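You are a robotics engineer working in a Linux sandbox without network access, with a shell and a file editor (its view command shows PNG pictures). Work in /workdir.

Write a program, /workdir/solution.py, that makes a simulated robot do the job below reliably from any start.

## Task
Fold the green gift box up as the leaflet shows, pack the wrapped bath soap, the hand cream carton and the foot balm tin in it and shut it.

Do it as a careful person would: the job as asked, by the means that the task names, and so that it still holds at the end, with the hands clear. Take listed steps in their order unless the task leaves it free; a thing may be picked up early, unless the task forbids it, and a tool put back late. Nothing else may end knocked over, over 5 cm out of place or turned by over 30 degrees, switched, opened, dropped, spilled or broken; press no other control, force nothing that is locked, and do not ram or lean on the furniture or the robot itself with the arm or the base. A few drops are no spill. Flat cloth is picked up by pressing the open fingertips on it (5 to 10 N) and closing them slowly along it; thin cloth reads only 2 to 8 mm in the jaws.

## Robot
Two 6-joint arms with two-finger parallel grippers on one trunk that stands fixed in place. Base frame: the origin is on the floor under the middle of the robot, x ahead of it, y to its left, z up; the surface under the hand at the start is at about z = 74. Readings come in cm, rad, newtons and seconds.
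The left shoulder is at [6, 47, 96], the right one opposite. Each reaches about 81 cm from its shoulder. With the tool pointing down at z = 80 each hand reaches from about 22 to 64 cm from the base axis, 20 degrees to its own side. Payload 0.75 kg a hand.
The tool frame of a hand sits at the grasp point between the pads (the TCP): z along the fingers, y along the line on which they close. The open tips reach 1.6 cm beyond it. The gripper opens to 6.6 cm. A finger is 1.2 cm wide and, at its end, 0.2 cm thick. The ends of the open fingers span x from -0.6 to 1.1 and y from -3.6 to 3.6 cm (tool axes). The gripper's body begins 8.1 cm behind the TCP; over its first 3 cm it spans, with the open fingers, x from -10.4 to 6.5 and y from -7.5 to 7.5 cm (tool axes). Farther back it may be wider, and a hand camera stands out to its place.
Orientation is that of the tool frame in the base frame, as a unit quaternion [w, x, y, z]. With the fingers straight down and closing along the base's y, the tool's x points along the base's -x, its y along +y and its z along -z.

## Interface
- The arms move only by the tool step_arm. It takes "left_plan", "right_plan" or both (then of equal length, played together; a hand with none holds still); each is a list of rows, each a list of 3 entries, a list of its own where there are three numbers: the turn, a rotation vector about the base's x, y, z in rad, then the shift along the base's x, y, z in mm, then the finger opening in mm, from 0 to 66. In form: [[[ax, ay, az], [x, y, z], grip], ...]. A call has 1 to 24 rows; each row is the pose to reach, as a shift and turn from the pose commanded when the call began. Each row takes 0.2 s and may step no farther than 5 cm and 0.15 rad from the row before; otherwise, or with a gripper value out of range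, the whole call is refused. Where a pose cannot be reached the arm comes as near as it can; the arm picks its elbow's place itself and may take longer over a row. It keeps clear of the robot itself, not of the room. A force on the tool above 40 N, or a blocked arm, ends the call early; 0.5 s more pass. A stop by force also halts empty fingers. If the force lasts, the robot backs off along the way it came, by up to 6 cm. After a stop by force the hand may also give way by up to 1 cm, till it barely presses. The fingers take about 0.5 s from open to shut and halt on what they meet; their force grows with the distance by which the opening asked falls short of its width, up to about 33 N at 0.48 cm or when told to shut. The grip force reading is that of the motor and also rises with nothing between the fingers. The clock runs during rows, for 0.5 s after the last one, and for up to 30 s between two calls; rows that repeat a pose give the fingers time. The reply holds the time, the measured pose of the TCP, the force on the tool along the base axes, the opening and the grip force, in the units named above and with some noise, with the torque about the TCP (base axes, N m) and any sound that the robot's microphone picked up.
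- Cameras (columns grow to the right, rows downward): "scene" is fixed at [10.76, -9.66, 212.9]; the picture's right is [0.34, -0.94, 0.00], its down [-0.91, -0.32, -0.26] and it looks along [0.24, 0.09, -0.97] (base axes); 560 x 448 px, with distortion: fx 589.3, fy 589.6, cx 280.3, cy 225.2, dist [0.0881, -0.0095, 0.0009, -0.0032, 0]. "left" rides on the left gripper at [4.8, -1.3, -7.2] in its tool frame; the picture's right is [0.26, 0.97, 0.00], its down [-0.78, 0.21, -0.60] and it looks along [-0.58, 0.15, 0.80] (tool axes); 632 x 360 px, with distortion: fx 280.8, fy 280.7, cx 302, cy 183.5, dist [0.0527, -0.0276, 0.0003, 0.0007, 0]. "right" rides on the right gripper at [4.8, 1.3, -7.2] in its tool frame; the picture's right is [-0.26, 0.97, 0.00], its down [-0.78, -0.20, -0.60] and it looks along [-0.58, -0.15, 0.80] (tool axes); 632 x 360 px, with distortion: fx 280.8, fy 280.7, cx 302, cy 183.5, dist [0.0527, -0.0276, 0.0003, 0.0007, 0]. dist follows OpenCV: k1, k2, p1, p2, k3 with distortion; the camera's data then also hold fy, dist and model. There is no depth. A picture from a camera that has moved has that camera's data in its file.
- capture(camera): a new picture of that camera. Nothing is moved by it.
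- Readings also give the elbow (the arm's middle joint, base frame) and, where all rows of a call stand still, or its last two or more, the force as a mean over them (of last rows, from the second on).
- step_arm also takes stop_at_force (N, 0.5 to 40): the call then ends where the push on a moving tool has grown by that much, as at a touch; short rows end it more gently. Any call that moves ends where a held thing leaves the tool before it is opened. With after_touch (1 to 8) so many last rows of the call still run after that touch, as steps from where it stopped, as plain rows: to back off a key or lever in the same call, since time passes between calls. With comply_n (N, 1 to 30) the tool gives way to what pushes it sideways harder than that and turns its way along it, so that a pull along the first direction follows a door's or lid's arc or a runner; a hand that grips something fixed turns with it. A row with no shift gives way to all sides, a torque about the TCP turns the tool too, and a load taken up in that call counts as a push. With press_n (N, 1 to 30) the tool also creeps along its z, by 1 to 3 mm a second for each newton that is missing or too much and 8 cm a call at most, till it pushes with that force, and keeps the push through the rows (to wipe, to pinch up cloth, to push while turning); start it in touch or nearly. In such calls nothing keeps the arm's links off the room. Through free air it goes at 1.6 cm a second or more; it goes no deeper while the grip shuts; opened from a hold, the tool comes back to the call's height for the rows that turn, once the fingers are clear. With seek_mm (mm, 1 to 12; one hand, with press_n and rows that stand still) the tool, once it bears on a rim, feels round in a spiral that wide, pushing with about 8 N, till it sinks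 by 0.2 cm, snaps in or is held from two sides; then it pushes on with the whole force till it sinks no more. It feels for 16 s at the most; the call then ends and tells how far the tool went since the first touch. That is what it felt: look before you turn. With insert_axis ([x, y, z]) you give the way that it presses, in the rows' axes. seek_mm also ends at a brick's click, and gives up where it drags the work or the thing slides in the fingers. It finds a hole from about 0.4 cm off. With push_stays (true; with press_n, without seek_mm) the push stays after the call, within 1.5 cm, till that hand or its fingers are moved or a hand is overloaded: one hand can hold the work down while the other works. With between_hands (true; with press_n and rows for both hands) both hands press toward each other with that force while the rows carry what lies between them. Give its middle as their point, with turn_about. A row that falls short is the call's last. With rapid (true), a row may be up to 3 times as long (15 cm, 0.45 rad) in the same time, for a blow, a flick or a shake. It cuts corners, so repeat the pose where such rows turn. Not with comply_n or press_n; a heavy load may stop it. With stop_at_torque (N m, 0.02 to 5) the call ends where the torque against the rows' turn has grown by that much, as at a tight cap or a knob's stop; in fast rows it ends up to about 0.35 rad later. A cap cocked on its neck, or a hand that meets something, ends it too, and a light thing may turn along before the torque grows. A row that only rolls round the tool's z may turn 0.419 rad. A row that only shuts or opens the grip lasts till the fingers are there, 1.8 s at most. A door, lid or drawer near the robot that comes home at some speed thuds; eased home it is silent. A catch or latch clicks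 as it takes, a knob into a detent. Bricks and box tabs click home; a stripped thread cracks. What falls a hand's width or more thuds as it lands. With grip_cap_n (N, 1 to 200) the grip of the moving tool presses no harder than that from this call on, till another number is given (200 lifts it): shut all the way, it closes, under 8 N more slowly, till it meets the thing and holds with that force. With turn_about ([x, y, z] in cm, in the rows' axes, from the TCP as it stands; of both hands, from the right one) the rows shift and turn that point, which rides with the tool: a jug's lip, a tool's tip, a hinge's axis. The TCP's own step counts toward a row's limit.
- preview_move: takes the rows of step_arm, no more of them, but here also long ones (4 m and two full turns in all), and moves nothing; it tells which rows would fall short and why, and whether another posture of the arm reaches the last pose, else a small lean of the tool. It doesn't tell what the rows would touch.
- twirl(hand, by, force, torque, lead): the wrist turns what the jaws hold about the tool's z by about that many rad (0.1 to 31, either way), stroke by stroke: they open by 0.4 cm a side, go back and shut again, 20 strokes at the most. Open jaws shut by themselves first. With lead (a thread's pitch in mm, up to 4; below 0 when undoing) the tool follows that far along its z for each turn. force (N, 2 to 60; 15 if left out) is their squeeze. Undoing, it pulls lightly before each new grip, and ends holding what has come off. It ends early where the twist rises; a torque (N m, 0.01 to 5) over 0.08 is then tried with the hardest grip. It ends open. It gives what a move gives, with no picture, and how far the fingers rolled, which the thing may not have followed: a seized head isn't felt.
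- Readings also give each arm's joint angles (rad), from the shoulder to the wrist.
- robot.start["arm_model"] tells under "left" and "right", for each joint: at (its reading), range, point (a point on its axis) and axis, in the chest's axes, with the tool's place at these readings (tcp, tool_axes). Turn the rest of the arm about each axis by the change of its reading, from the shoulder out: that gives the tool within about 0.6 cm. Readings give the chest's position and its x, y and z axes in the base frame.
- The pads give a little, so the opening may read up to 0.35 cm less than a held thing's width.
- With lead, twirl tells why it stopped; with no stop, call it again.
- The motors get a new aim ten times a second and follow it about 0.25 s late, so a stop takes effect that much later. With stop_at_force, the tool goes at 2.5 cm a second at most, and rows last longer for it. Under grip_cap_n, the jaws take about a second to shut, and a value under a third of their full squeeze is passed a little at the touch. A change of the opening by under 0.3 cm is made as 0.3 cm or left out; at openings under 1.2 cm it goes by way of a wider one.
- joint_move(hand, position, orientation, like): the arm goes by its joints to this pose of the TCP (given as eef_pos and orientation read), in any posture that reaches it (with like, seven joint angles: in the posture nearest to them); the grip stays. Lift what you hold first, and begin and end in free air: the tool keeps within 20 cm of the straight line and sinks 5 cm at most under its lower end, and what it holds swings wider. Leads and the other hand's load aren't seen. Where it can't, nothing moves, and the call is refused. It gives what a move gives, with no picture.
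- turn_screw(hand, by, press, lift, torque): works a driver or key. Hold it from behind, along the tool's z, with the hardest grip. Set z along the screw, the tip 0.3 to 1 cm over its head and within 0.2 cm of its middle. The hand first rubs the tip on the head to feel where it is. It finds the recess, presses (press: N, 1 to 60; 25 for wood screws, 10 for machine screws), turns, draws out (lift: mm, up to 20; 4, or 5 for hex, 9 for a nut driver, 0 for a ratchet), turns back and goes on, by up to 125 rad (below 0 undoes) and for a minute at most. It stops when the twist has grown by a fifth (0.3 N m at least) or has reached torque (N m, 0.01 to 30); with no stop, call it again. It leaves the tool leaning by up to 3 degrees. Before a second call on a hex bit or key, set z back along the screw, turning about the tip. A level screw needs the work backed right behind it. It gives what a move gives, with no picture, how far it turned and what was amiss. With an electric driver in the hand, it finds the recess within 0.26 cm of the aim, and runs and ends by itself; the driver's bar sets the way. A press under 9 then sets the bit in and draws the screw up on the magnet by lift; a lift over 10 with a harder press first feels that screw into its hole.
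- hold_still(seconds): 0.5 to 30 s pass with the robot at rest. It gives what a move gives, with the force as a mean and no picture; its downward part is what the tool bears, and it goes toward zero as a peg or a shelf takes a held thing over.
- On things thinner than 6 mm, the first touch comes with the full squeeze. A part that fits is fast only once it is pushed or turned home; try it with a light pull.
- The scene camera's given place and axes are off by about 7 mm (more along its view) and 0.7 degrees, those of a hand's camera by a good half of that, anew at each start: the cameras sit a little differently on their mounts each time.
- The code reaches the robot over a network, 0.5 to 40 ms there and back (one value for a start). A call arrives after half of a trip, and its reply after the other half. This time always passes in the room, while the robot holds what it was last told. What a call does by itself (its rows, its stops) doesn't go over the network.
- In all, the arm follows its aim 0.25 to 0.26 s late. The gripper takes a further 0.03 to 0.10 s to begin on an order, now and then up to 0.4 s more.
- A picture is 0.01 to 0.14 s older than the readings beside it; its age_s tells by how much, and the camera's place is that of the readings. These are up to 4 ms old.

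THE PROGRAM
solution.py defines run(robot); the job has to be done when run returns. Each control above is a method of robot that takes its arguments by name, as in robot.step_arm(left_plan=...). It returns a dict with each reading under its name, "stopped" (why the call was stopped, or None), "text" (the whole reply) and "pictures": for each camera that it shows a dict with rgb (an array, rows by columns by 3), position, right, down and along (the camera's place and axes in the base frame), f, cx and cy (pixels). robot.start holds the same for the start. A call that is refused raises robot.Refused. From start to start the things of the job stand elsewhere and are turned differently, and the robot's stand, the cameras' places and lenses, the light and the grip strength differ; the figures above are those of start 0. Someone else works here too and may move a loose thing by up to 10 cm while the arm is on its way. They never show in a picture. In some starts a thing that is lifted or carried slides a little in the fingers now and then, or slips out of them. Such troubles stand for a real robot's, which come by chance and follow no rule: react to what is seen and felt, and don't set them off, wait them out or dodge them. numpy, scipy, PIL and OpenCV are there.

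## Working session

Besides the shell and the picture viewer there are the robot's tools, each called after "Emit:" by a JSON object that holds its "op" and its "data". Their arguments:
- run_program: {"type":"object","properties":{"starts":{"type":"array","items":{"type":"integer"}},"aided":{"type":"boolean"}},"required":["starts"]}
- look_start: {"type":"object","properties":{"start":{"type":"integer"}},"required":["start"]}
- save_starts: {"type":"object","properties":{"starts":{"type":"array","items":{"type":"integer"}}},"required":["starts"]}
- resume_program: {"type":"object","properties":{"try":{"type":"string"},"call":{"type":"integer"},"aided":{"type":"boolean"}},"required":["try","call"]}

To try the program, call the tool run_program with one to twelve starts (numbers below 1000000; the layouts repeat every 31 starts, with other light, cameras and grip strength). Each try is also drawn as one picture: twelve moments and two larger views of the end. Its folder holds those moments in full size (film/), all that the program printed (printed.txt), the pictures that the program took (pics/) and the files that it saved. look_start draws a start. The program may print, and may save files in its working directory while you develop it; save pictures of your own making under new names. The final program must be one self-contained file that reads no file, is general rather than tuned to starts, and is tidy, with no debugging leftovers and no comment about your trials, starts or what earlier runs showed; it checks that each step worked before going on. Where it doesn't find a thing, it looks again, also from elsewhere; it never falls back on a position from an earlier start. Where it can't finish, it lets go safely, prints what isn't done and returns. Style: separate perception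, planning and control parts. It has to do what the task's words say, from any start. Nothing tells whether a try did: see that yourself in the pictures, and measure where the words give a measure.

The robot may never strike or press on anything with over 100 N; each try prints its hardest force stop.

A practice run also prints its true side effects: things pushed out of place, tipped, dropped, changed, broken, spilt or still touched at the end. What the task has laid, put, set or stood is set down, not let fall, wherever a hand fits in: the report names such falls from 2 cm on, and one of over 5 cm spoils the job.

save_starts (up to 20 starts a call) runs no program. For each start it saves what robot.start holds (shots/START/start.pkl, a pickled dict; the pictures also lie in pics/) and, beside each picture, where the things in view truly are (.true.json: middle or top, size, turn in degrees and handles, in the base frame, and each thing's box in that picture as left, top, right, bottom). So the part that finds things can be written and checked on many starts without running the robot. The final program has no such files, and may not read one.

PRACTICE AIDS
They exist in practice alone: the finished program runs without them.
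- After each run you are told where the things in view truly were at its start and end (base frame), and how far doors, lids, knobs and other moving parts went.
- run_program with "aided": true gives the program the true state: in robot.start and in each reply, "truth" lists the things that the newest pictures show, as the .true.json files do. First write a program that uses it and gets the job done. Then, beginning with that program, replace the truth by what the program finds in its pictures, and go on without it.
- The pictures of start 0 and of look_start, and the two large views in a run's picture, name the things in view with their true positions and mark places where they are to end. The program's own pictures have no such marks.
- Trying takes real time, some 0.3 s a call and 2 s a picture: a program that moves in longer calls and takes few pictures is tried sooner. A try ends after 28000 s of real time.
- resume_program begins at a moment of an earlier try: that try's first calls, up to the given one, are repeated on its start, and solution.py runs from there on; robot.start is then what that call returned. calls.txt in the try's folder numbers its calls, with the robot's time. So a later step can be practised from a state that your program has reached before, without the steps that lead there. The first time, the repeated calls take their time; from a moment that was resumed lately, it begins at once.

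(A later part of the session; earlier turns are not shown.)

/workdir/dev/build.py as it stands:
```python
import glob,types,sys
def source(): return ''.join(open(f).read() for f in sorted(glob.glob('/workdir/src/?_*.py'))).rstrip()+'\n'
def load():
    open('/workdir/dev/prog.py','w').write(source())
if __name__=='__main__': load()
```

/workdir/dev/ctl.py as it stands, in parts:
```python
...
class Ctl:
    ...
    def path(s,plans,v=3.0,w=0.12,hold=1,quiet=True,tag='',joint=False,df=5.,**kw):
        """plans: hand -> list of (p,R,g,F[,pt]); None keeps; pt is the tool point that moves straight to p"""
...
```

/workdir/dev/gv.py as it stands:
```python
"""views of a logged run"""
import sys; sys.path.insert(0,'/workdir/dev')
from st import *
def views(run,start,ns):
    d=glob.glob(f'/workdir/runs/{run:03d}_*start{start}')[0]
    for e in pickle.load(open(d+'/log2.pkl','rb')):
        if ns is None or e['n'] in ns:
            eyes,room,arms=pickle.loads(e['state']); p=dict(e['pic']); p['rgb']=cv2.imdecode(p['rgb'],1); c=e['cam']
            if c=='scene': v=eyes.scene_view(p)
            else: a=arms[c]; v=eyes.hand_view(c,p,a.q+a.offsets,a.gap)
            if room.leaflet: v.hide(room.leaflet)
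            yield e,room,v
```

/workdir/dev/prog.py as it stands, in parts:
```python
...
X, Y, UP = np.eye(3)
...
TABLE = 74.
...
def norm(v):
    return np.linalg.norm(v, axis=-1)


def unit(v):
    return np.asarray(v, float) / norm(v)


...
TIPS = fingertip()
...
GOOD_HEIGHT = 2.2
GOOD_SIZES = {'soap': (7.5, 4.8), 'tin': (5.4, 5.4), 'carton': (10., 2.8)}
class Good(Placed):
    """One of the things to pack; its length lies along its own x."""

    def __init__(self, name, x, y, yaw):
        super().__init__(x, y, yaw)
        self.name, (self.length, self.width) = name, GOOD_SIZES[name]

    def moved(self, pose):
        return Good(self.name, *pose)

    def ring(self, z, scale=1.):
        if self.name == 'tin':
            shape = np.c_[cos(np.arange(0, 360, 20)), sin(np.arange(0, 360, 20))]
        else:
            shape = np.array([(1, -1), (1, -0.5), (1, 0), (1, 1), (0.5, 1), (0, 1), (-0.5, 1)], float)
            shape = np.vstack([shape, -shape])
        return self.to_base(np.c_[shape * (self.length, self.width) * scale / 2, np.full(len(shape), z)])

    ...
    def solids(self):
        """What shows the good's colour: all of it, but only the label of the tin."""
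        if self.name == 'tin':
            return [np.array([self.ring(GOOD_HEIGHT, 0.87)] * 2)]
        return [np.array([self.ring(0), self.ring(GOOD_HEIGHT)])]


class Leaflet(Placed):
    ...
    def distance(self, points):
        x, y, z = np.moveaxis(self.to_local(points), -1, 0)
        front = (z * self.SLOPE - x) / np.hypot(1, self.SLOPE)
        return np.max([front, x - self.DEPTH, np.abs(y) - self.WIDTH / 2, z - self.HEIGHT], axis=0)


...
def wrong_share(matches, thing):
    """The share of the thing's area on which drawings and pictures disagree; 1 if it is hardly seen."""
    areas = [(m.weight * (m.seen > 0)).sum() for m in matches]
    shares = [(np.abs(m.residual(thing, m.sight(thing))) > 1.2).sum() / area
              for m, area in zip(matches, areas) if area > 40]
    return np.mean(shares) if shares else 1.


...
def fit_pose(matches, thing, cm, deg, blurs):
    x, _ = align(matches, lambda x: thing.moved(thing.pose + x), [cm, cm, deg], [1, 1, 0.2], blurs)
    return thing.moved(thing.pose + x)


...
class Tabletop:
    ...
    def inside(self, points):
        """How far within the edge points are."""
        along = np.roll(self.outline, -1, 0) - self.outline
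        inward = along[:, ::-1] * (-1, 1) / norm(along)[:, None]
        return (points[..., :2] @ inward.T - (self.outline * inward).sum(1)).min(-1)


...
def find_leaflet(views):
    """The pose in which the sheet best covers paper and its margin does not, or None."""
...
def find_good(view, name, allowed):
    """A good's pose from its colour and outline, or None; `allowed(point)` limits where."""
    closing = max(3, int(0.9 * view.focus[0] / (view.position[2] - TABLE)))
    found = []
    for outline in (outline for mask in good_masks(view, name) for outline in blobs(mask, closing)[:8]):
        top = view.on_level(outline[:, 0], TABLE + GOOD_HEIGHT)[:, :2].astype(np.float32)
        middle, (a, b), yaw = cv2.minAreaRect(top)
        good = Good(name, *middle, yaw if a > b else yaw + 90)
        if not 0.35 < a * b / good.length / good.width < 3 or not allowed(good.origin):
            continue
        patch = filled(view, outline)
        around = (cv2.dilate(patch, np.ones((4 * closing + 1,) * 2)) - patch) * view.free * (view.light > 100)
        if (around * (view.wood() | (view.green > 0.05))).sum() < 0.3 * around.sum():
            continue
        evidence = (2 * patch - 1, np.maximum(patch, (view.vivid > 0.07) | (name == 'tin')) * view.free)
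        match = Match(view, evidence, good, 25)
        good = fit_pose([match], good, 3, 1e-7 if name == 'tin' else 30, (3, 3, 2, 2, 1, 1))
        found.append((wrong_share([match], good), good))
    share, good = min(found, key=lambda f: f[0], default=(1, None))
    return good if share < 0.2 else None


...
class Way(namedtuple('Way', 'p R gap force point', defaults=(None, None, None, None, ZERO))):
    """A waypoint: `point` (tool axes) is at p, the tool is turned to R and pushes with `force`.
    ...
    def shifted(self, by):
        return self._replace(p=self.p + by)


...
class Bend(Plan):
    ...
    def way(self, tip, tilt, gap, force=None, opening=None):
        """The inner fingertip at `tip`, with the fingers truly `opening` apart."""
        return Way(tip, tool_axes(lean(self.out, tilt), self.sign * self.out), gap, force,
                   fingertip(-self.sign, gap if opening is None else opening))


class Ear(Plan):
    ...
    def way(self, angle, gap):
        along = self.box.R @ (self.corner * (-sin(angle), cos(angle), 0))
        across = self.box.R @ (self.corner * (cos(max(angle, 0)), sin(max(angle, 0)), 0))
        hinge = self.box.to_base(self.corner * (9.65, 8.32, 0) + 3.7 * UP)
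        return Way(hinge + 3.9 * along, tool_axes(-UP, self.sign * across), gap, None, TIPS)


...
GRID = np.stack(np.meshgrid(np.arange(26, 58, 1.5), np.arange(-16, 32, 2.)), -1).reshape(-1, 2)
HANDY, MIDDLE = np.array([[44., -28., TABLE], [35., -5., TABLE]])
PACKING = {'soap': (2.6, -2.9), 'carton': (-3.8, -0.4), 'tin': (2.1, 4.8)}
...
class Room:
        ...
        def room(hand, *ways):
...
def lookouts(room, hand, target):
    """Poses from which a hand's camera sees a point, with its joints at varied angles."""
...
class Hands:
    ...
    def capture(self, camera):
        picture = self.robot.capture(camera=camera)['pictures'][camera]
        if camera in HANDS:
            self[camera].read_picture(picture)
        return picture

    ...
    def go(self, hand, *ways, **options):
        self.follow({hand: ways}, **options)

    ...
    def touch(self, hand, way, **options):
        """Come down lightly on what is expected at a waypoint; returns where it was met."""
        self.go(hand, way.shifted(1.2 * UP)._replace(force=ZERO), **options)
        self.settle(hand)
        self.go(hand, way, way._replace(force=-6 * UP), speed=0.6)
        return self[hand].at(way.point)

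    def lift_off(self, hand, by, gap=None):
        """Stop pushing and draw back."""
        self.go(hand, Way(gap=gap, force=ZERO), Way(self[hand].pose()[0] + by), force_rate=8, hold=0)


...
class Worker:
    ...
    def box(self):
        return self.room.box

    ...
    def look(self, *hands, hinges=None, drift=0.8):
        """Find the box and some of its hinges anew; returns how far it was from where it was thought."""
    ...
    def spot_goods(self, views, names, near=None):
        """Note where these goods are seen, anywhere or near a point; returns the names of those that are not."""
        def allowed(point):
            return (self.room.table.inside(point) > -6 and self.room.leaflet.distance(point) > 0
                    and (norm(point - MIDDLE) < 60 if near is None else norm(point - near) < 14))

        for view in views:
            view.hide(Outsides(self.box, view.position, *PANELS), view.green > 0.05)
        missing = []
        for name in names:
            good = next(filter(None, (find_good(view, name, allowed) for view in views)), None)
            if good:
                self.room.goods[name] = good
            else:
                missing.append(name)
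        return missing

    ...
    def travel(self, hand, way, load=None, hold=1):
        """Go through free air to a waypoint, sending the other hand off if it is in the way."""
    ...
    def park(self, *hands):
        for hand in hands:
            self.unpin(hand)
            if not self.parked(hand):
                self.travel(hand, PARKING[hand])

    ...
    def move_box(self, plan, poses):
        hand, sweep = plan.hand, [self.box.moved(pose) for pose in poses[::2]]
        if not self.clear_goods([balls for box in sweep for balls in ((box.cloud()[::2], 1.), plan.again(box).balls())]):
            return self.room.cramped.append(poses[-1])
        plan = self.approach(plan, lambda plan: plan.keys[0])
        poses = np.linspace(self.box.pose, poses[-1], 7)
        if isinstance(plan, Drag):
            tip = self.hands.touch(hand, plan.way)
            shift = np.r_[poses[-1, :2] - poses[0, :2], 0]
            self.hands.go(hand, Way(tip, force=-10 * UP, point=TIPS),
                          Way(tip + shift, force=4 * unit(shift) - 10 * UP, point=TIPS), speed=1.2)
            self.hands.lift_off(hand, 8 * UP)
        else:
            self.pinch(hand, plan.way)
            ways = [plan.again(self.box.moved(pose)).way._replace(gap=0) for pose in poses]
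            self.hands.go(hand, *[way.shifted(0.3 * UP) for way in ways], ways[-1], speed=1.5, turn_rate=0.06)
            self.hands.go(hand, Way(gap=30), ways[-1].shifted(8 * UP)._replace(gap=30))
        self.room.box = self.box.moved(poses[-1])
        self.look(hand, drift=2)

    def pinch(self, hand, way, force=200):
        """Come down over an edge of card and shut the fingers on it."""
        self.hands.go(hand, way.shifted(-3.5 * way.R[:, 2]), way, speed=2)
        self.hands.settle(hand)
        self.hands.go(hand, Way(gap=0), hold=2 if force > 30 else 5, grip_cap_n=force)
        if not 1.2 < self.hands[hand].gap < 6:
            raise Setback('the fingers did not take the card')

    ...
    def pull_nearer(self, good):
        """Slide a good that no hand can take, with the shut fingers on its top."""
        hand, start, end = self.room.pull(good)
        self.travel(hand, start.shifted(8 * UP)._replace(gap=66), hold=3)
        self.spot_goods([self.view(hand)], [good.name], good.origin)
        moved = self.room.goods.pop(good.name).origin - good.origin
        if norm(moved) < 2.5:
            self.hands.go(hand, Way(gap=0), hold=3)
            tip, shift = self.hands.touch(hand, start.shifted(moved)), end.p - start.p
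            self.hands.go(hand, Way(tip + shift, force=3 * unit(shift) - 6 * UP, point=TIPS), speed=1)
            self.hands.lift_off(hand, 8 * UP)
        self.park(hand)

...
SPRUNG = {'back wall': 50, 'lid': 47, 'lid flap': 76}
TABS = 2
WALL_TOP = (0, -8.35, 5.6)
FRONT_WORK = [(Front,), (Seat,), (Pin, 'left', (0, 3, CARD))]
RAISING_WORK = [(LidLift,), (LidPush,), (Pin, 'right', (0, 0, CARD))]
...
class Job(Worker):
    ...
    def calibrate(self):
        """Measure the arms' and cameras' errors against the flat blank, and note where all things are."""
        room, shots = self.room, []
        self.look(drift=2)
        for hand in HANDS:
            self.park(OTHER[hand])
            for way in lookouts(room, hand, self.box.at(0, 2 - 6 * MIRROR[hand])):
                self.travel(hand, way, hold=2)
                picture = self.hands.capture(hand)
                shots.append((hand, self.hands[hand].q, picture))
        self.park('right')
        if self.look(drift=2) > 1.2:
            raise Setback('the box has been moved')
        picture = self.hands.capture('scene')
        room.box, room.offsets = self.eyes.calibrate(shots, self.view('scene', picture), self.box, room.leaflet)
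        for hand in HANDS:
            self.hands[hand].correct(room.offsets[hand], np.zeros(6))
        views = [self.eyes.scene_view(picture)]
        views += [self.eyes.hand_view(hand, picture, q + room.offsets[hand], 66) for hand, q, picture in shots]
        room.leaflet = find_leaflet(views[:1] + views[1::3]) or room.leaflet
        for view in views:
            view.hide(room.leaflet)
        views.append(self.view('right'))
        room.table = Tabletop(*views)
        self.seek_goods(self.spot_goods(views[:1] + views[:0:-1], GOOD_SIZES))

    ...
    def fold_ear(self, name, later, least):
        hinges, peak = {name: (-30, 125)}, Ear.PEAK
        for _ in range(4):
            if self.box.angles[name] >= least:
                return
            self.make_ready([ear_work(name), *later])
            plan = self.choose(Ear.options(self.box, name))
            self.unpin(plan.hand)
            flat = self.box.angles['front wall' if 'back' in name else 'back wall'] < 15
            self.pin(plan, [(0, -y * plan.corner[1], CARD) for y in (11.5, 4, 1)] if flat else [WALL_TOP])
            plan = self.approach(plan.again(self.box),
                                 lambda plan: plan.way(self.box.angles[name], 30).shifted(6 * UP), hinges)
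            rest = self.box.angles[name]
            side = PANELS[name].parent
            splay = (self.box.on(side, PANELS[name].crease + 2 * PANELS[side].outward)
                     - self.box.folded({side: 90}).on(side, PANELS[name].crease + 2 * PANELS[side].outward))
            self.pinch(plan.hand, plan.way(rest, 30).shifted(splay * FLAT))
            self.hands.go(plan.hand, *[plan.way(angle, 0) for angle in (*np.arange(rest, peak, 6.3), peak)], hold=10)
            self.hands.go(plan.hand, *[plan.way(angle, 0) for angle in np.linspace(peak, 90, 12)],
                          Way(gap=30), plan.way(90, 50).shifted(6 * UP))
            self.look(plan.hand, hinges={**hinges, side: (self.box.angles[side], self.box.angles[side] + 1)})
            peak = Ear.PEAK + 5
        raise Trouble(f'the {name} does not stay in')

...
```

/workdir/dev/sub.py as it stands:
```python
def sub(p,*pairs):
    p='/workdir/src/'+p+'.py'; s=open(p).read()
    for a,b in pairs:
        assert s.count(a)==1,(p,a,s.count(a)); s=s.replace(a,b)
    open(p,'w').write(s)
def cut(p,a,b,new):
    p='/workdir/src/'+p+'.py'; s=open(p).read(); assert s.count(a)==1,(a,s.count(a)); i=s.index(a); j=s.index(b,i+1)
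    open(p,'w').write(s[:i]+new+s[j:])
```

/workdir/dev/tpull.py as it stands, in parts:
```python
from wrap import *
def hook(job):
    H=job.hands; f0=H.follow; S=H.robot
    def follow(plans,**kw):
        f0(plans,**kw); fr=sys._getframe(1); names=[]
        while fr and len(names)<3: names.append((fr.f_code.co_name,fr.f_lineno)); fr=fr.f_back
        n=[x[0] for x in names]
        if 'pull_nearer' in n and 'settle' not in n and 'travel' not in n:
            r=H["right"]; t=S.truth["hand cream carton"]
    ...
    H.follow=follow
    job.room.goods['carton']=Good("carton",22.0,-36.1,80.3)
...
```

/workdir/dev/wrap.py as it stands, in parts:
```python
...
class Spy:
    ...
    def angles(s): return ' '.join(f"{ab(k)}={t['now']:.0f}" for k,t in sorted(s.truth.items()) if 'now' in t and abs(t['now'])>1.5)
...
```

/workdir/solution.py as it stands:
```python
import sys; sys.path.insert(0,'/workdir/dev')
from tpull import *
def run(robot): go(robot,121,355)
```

Emit:
{"op": "resume_program", "data": {"try": "121_start355", "call": 567, "aided": true}}

```text
start 355: the program ran to its end; ended at 1008 s after 9 calls; force stops 0; side effects: none; picture: runs/123_start355/film.png
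truly, at the start (base frame, cm): green gift box middle [34.3, 4.1, 74.1], turned -22.0 degrees; wrapped bath soap middle [55.7, -23.9, 75.1], turned 14.0 degrees; green gift box inside top [34.4, 4.3, 74.3], turned -22.0 degrees; hand cream carton middle [28.6, -36.2, 75.1], turned -99.0 degrees; foot balm tin middle [24.2, -26.7, 75.1], turned 179.0 degrees; green gift box back wall middle [38.5, 14.6, 74.1], turned to -0.0 degrees (shut 90.0, open 0.0); green gift box left side middle [22.9, 8.7, 74.1], turned to 0.0 degrees (shut 90.0, open 0.0); green gift box right side middle [45.7, -0.5, 74.1], turned to 0.0 degrees (shut 90.0, open 0.0); green gift box front wall middle [30.1, -6.4, 74.1], turned to -0.0 degrees (shut 90.0, open 0.0); green gift box left back ear middle [27.1, 19.1, 74.1], turned to 0.0 degrees (shut 90.0, open 0.0); green gift box wall top middle [29.0, -9.2, 74.1], turned to -0.0 degrees (shut 90.0, open 0.0); green gift box right back ear middle [49.9, 10.0, 74.1], turned to 0.0 degrees (shut 90.0, open 0.0); green gift box left front ear middle [18.7, -1.8, 74.1], turned to -0.0 degrees (shut 90.0, open 0.0); green gift box right front ear middle [41.5, -10.9, 74.1], turned to -0.0 degrees (shut 90.0, open 0.0); green gift box inner wall middle [27.9, -11.9, 74.1], turned to -0.0 degrees (shut 90.0, open 0.0); green gift box lid middle [42.6, 24.6, 74.1], turned to 0.0 degrees (shut 90.0, open 0.0)
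truly, at the end (base frame, cm): green gift box middle [36.9, 0.2, 74.1], turned -8.0 degrees; wrapped bath soap middle [39.2, -2.6, 75.4], turned 80.0 degrees; green gift box inside top [37.0, 0.4, 74.3], turned -8.0 degrees; hand cream carton middle [22.8, -35.9, 75.1], turned -99.0 degrees; foot balm tin middle [24.2, -26.7, 75.1], turned 179.0 degrees; green gift box lid flap middle [41.1, 28.4, 84.6], turned to 69.7 degrees (shut 90.0, open 0.0); green gift box left lid wing middle [30.9, 22.0, 81.3], turned to 91.3 degrees (shut 90.0, open 0.0); green gift box lid middle [40.0, 21.1, 79.3], turned to -0.8 degrees (shut 90.0, open 0.0); green gift box right lid wing middle [49.0, 19.3, 81.3], turned to 91.6 degrees (shut 90.0, open 0.0); green gift box wall top middle [35.7, -8.1, 79.5], turned to 88.2 degrees (shut 90.0, open 0.0); green gift box left back ear middle [31.5, 9.5, 76.8], turned to 88.6 degrees (shut 90.0, open 0.0); green gift box back wall middle [38.6, 11.2, 75.2], turned to 23.0 degrees (shut 90.0, open 0.0); green gift box front wall middle [35.7, -8.4, 76.8], turned to 89.5 degrees (shut 90.0, open 0.0); green gift box right back ear middle [44.9, 7.6, 76.8], turned to 87.7 degrees (shut 90.0, open 0.0)
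truly, parts that move: green gift box back wall turns from 90 (shut) to 0 (open) degrees: -0 at the start, -0 to 23 on the way, 23 at the end; green gift box left side turns from 90 (shut) to 0 (open) degrees: 0 at the start, 0 to 89.1 on the way, 89.1 at the end; green gift box right side turns from 90 (shut) to 0 (open) degrees: 0 at the start, 0 to 89.1 on the way, 89.1 at the end; green gift box front wall turns from 90 (shut) to 0 (open) degrees: -0 at the start, -0 to 89.5 on the way, 89.5 at the end; green gift box left back ear turns from 90 (shut) to 0 (open) degrees: 0 at the start, 0 to 88.6 on the way, 88.6 at the end; green gift box wall top turns from 90 (shut) to 0 (open) degrees: -0 at the start, -0 to 88.2 on the way, 88.2 at the end; green gift box right back ear turns from 90 (shut) to 0 (open) degrees: 0 at the start, 0 to 87.7 on the way, 87.7 at the end; green gift box left front ear turns from 90 (shut) to 0 (open) degrees: -0 at the start, -0 to -0 on the way, -0 at the end
  #569 goods carton[ 22.3 -36.1  81.2]e[-0.5 -0.2  0.2] z75.1 t0
570 [22.8, -35.9, 75.1] -99.0 0 r [ 22.2 -36.   84.4] [ 22.  -36.1  84.5] [-3. -1. -0.]
571 [22.8, -35.9, 75.1] -99.0 0 r [ 22.6 -36.1  77.7] [ 22.3 -36.1  77.7] [0. 2. 2.]
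573 [22.8, -35.9, 75.1] -99.0 0 r [ 22.2 -36.1  76.3] [ 22.3 -36.1  76.5] [ 1. -2.  8.]
574 [22.8, -35.9, 75.1] -99.0 0 r [ 31.  -39.2  76. ] [ 30.6 -39.2  76.3] [-3. -0.  2.]
575 [22.8, -35.9, 75.1] -99.0 0 r [ 30.7 -39.2  84.1] [ 31.  -39.2  84. ] [ 0. -0. -3.]
travel err [0.3 0.4 0.4] [-0.1  0.1  0. ]
#576 [6s] bw=23 fw=90 iw=91 lbe=89 lfe=90 llw=91 ls=89 lf=70 rbe=88 rfe=90 rlw=92 rs=89 wt=88
```

```bash
cd /workdir && cp dev/prog.py tmp/prog_old.py && python3 - <<'E'
import sys; sys.path.insert(0,'dev')
from sub import *
sub('b_model',('''    """One of the things to pack; its length lies along its own x."""

    def __init__(self, name, x, y, yaw):
        super().__init__(x, y, yaw)
        self.name, (self.length, self.width) = name, GOOD_SIZES[name]

    def moved(self, pose):
        return Good(self.name, *pose)
''','''    """One of the things to pack; its length lies along its own x, and below the height `shade` it looks dark."""

    def __init__(self, name, x, y, yaw, shade=0.):
        super().__init__(x, y, yaw)
        self.name, self.shade, (self.length, self.width) = name, shade, GOOD_SIZES[name]

    def moved(self, pose):
        return Good(self.name, *pose, self.shade)
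'''),('''        """What shows the good's colour: all of it, but only the label of the tin."""''','''        """What shows the good's colour; of the tin that is only its label."""'''),
("return [np.array([self.ring(0), self.ring(GOOD_HEIGHT)])]","return [np.array([self.ring(self.shade), self.ring(GOOD_HEIGHT)])]"))
sub('c_see',('''        good = fit_pose([match], good, 3, 1e-7 if name == 'tin' else 30, (3, 3, 2, 2, 1, 1))
        found.append((wrong_share([match], good), good))
''','''        for shade in (0, GOOD_HEIGHT)[:1 + (name == 'soap')]:
            fit = fit_pose([match], Good(name, *good.pose, shade), 3, 1e-7 if name == 'tin' else 30, (3, 3, 2, 2, 1, 1))
            found.append((wrong_share([match], fit), fit))
'''))
sub('f_skills',('''        def allowed(point):
            return (self.room.table.inside(point) > -6 and self.room.leaflet.distance(point) > 0
                    and (norm(point - MIDDLE) < 60 if near is None else norm(point - near) < 14))
''','''        def allowed(point):
            return (self.room.table.inside(point) > -6 and self.room.leaflet.distance(point) > 0
                    and (norm(point - MIDDLE) < 52 if around is None else norm(point - around) < 14))
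'''),('''        for name in names:
            good = next(filter(None''','''        for name in names:
            around = self.room.goods[name].origin if name in self.room.goods else near
            good = next(filter(None'''),
('''"""Note where these goods are seen, anywhere or near a point; returns the names of those that are not."""''',
'''"""Note where these goods are seen, near their last places or a point; returns the names of the others."""'''),
('''            tip = self.hands.touch(hand, plan.way)
            shift = np.r_[poses[-1, :2] - poses[0, :2], 0]
            self.hands.go(hand, Way(tip, force=-10 * UP, point=TIPS),
                          Way(tip + shift, force=4 * unit(shift) - 10 * UP, point=TIPS), speed=1.2)
            self.hands.lift_off(hand, 8 * UP)
''','''            self.slide(hand, plan.way, np.r_[poses[-1, :2] - poses[0, :2], 0])
'''),('''            tip, shift = self.hands.touch(hand, start.shifted(moved)), end.p - start.p
            self.hands.go(hand, Way(tip + shift, force=3 * unit(shift) - 6 * UP, point=TIPS), speed=1)
            self.hands.lift_off(hand, 8 * UP)
''','''            self.slide(hand, start.shifted(moved - 0.4 * unit(end.p - start.p)), end.p - start.p)
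'''),('''    def pinch(self, hand, way''','''    def slide(self, hand, way, shift):
        """Press the fingertips on something and draw it along the table."""
        tip = self.hands.touch(hand, way)
        self.hands.go(hand, Way(tip, force=-11 * UP, point=TIPS), Way(),
                      Way(tip + shift, force=4 * unit(shift) - 11 * UP, point=TIPS), speed=1.1)
        self.hands.lift_off(hand, 8 * UP)

    def pinch(self, hand, way'''))
sub('d_plan',("[35., -5., TABLE]","[40., -15., TABLE]"))
sub('g_job',('''lambda plan: plan.way(self.box.angles[name], 30).shifted(6 * UP), hinges)
''','''lambda plan: plan.way(self.box.angles[name], 30).shifted(6 * UP),
                                 {name: (max(self.box.angles[name] - 25, -30), self.box.angles[name] + 25)})
'''),('''        self.park('right')
        if self.look(drift=2) > 1.2:''','''        self.travel('right', lookouts(room, 'right', FAR_RIGHT)[0])
        beyond = ('right', self.hands['right'].q, self.hands.capture('right'))
        self.park('right')
        if self.look(drift=2) > 1.2:'''),
('''for hand, q, picture in shots]
        room.leaflet = find_leaflet(views[:1] + views[1::3])''','''for hand, q, picture in (*shots, beyond)]
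        room.leaflet = find_leaflet(views[:1] + views[1::3])'''),
("TABS = 2\n","TABS = 2\nFAR_RIGHT = np.array([58., -32., TABLE])\n"))
E
grep -n "MIDDLE" src/*.py; python3 dev/build.py; time python3 dev/gtest.py 121 109 2>&1 | tail -70 | cut -c1-100
```

```text
src/d_plan.py:303:HANDY, MIDDLE = np.array([[44., -28., TABLE], [40., -15., TABLE]])
src/f_skills.py:46:                    and (norm(point - MIDDLE) < 52 if around is None else norm(point - around) < 14))
366 32 scene soap -1.0 0.3
366 92 scene soap -1.0 0.3
366 139 scene soap -1.0 0.5
366 199 scene soap -1.0 0.5
366 221 scene soap -1.0 0.5
366 236 scene soap -1.0 0.5
366 263 scene soap -1.0 0.5
366 267 scene soap -1.0 0.5
366 270 scene soap -1.0 0.5
366 273 scene soap -1.0 0.5
366 276 scene soap -1.0 0.5
366 279 scene soap -1.0 0.5
366 282 scene soap -1.0 0.5
366 285 scene soap -1.0 0.5
366 288 scene soap -1.0 0.5
366 291 scene soap -1.0 0.5
366 294 scene soap -1.0 0.5
355 487 right soap 0.9 1.0
355 559 right soap 1.4 1.4
355 580 right soap -1 -1
354 534 right tin 1.2 1.2
354 637 right soap -1 -1
357 234 right soap 1.2 1.1
357 303 right carton 1.4 1.5
357 319 right carton 1.3 2.5
357 322 right soap -1.0 0.6
357 598 right carton 1.5 1.5
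357 697 right soap -1 -1
357 733 right soap -1 -1
357 757 right soap -1 -1
357 779 right soap -1 -1
357 803 right soap -1 -1
357 826 right soap -1 -1
357 850 right soap -1 -1
357 874 right soap -1 -1
349 88 right tin 1.0 1.0
349 175 scene soap -1.0 1.0
349 287 right soap 1.3 0.6
349 529 scene soap -1.0 1.5
349 598 scene soap 1.3 0.6
349 661 right soap 1.3 0.8
349 717 scene soap 1.1 0.5
349 720 scene soap 1.0 0.5
365 70 scene soap -1.0 0.3
365 73 scene soap -1.0 0.3
365 85 scene soap -1.0 0.3
365 154 scene soap -1.0 0.4
365 200 scene soap -1.0 0.7
365 437 right soap 1.0 0.4
365 439 right soap -1 -1
365 455 right soap 1.2 1.5
365 468 scene soap -1.0 0.9
365 487 right soap 2.4 0.5
365 503 right soap 2.1 2.1
365 532 scene soap -1.0 0.9
365 597 scene soap -1.0 0.9
365 617 right soap 2.4 0.6
365 667 scene soap -1.0 0.9
365 730 scene soap -1.0 0.9
365 741 scene soap -1.0 0.9
365 744 scene soap -1.0 0.9
365 808 scene soap -1.0 1.0
365 847 scene soap -1.0 1.0
365 850 scene soap -1.0 0.9
365 853 scene soap -1.0 1.0
365 856 scene soap -1.0 1.0
365 859 scene soap -1.0 1.0
365 862 scene soap -1.0 1.0
365 865 scene soap -1.0 1.0
365 868 scene soap -1.0 0.9
real	1m8.048s
user	1m8.372s
sys	0m5.200s
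```

```bash
cd /workdir && python3 dev/gtest.py 121 109 > tmp/g.txt 2>&1; head -6 tmp/g.txt; awk 'NR>6 && $6>$5+0.4 && $5>=0' tmp/g.txt | head -20; awk 'NR>6 && $6>1.3 && $5<0' tmp/g.txt | head
```

```text
scene soap 370 miss [119  54] >1.3 [26 27] med [0.6 0.7]
scene carton 348 miss [26 26] >1.3 [2 2] med [0.6 0.6]
scene tin 351 miss [64 64] >1.3 [2 2] med [0.4 0.4]
hand soap 120 miss [21 20] >1.3 [4 3] med [0.5 0.5]
hand carton 87 miss [3 4] >1.3 [5 5] med [0.5 0.5]
hand tin 104 miss [6 6] >1.3 [0 0] med [0.5 0.5]
361 205 scene soap 0.3 0.8
357 319 right carton 1.3 2.5
349 529 scene soap -1.0 1.5
```

```bash
cd /workdir && printf "import sys; sys.path.insert(0,'/workdir/dev')\nfrom wrap import *\ndef run(robot): main(robot,quiet=True)\n" > solution.py; cp -r src src_124
```

```text
(no output)
```

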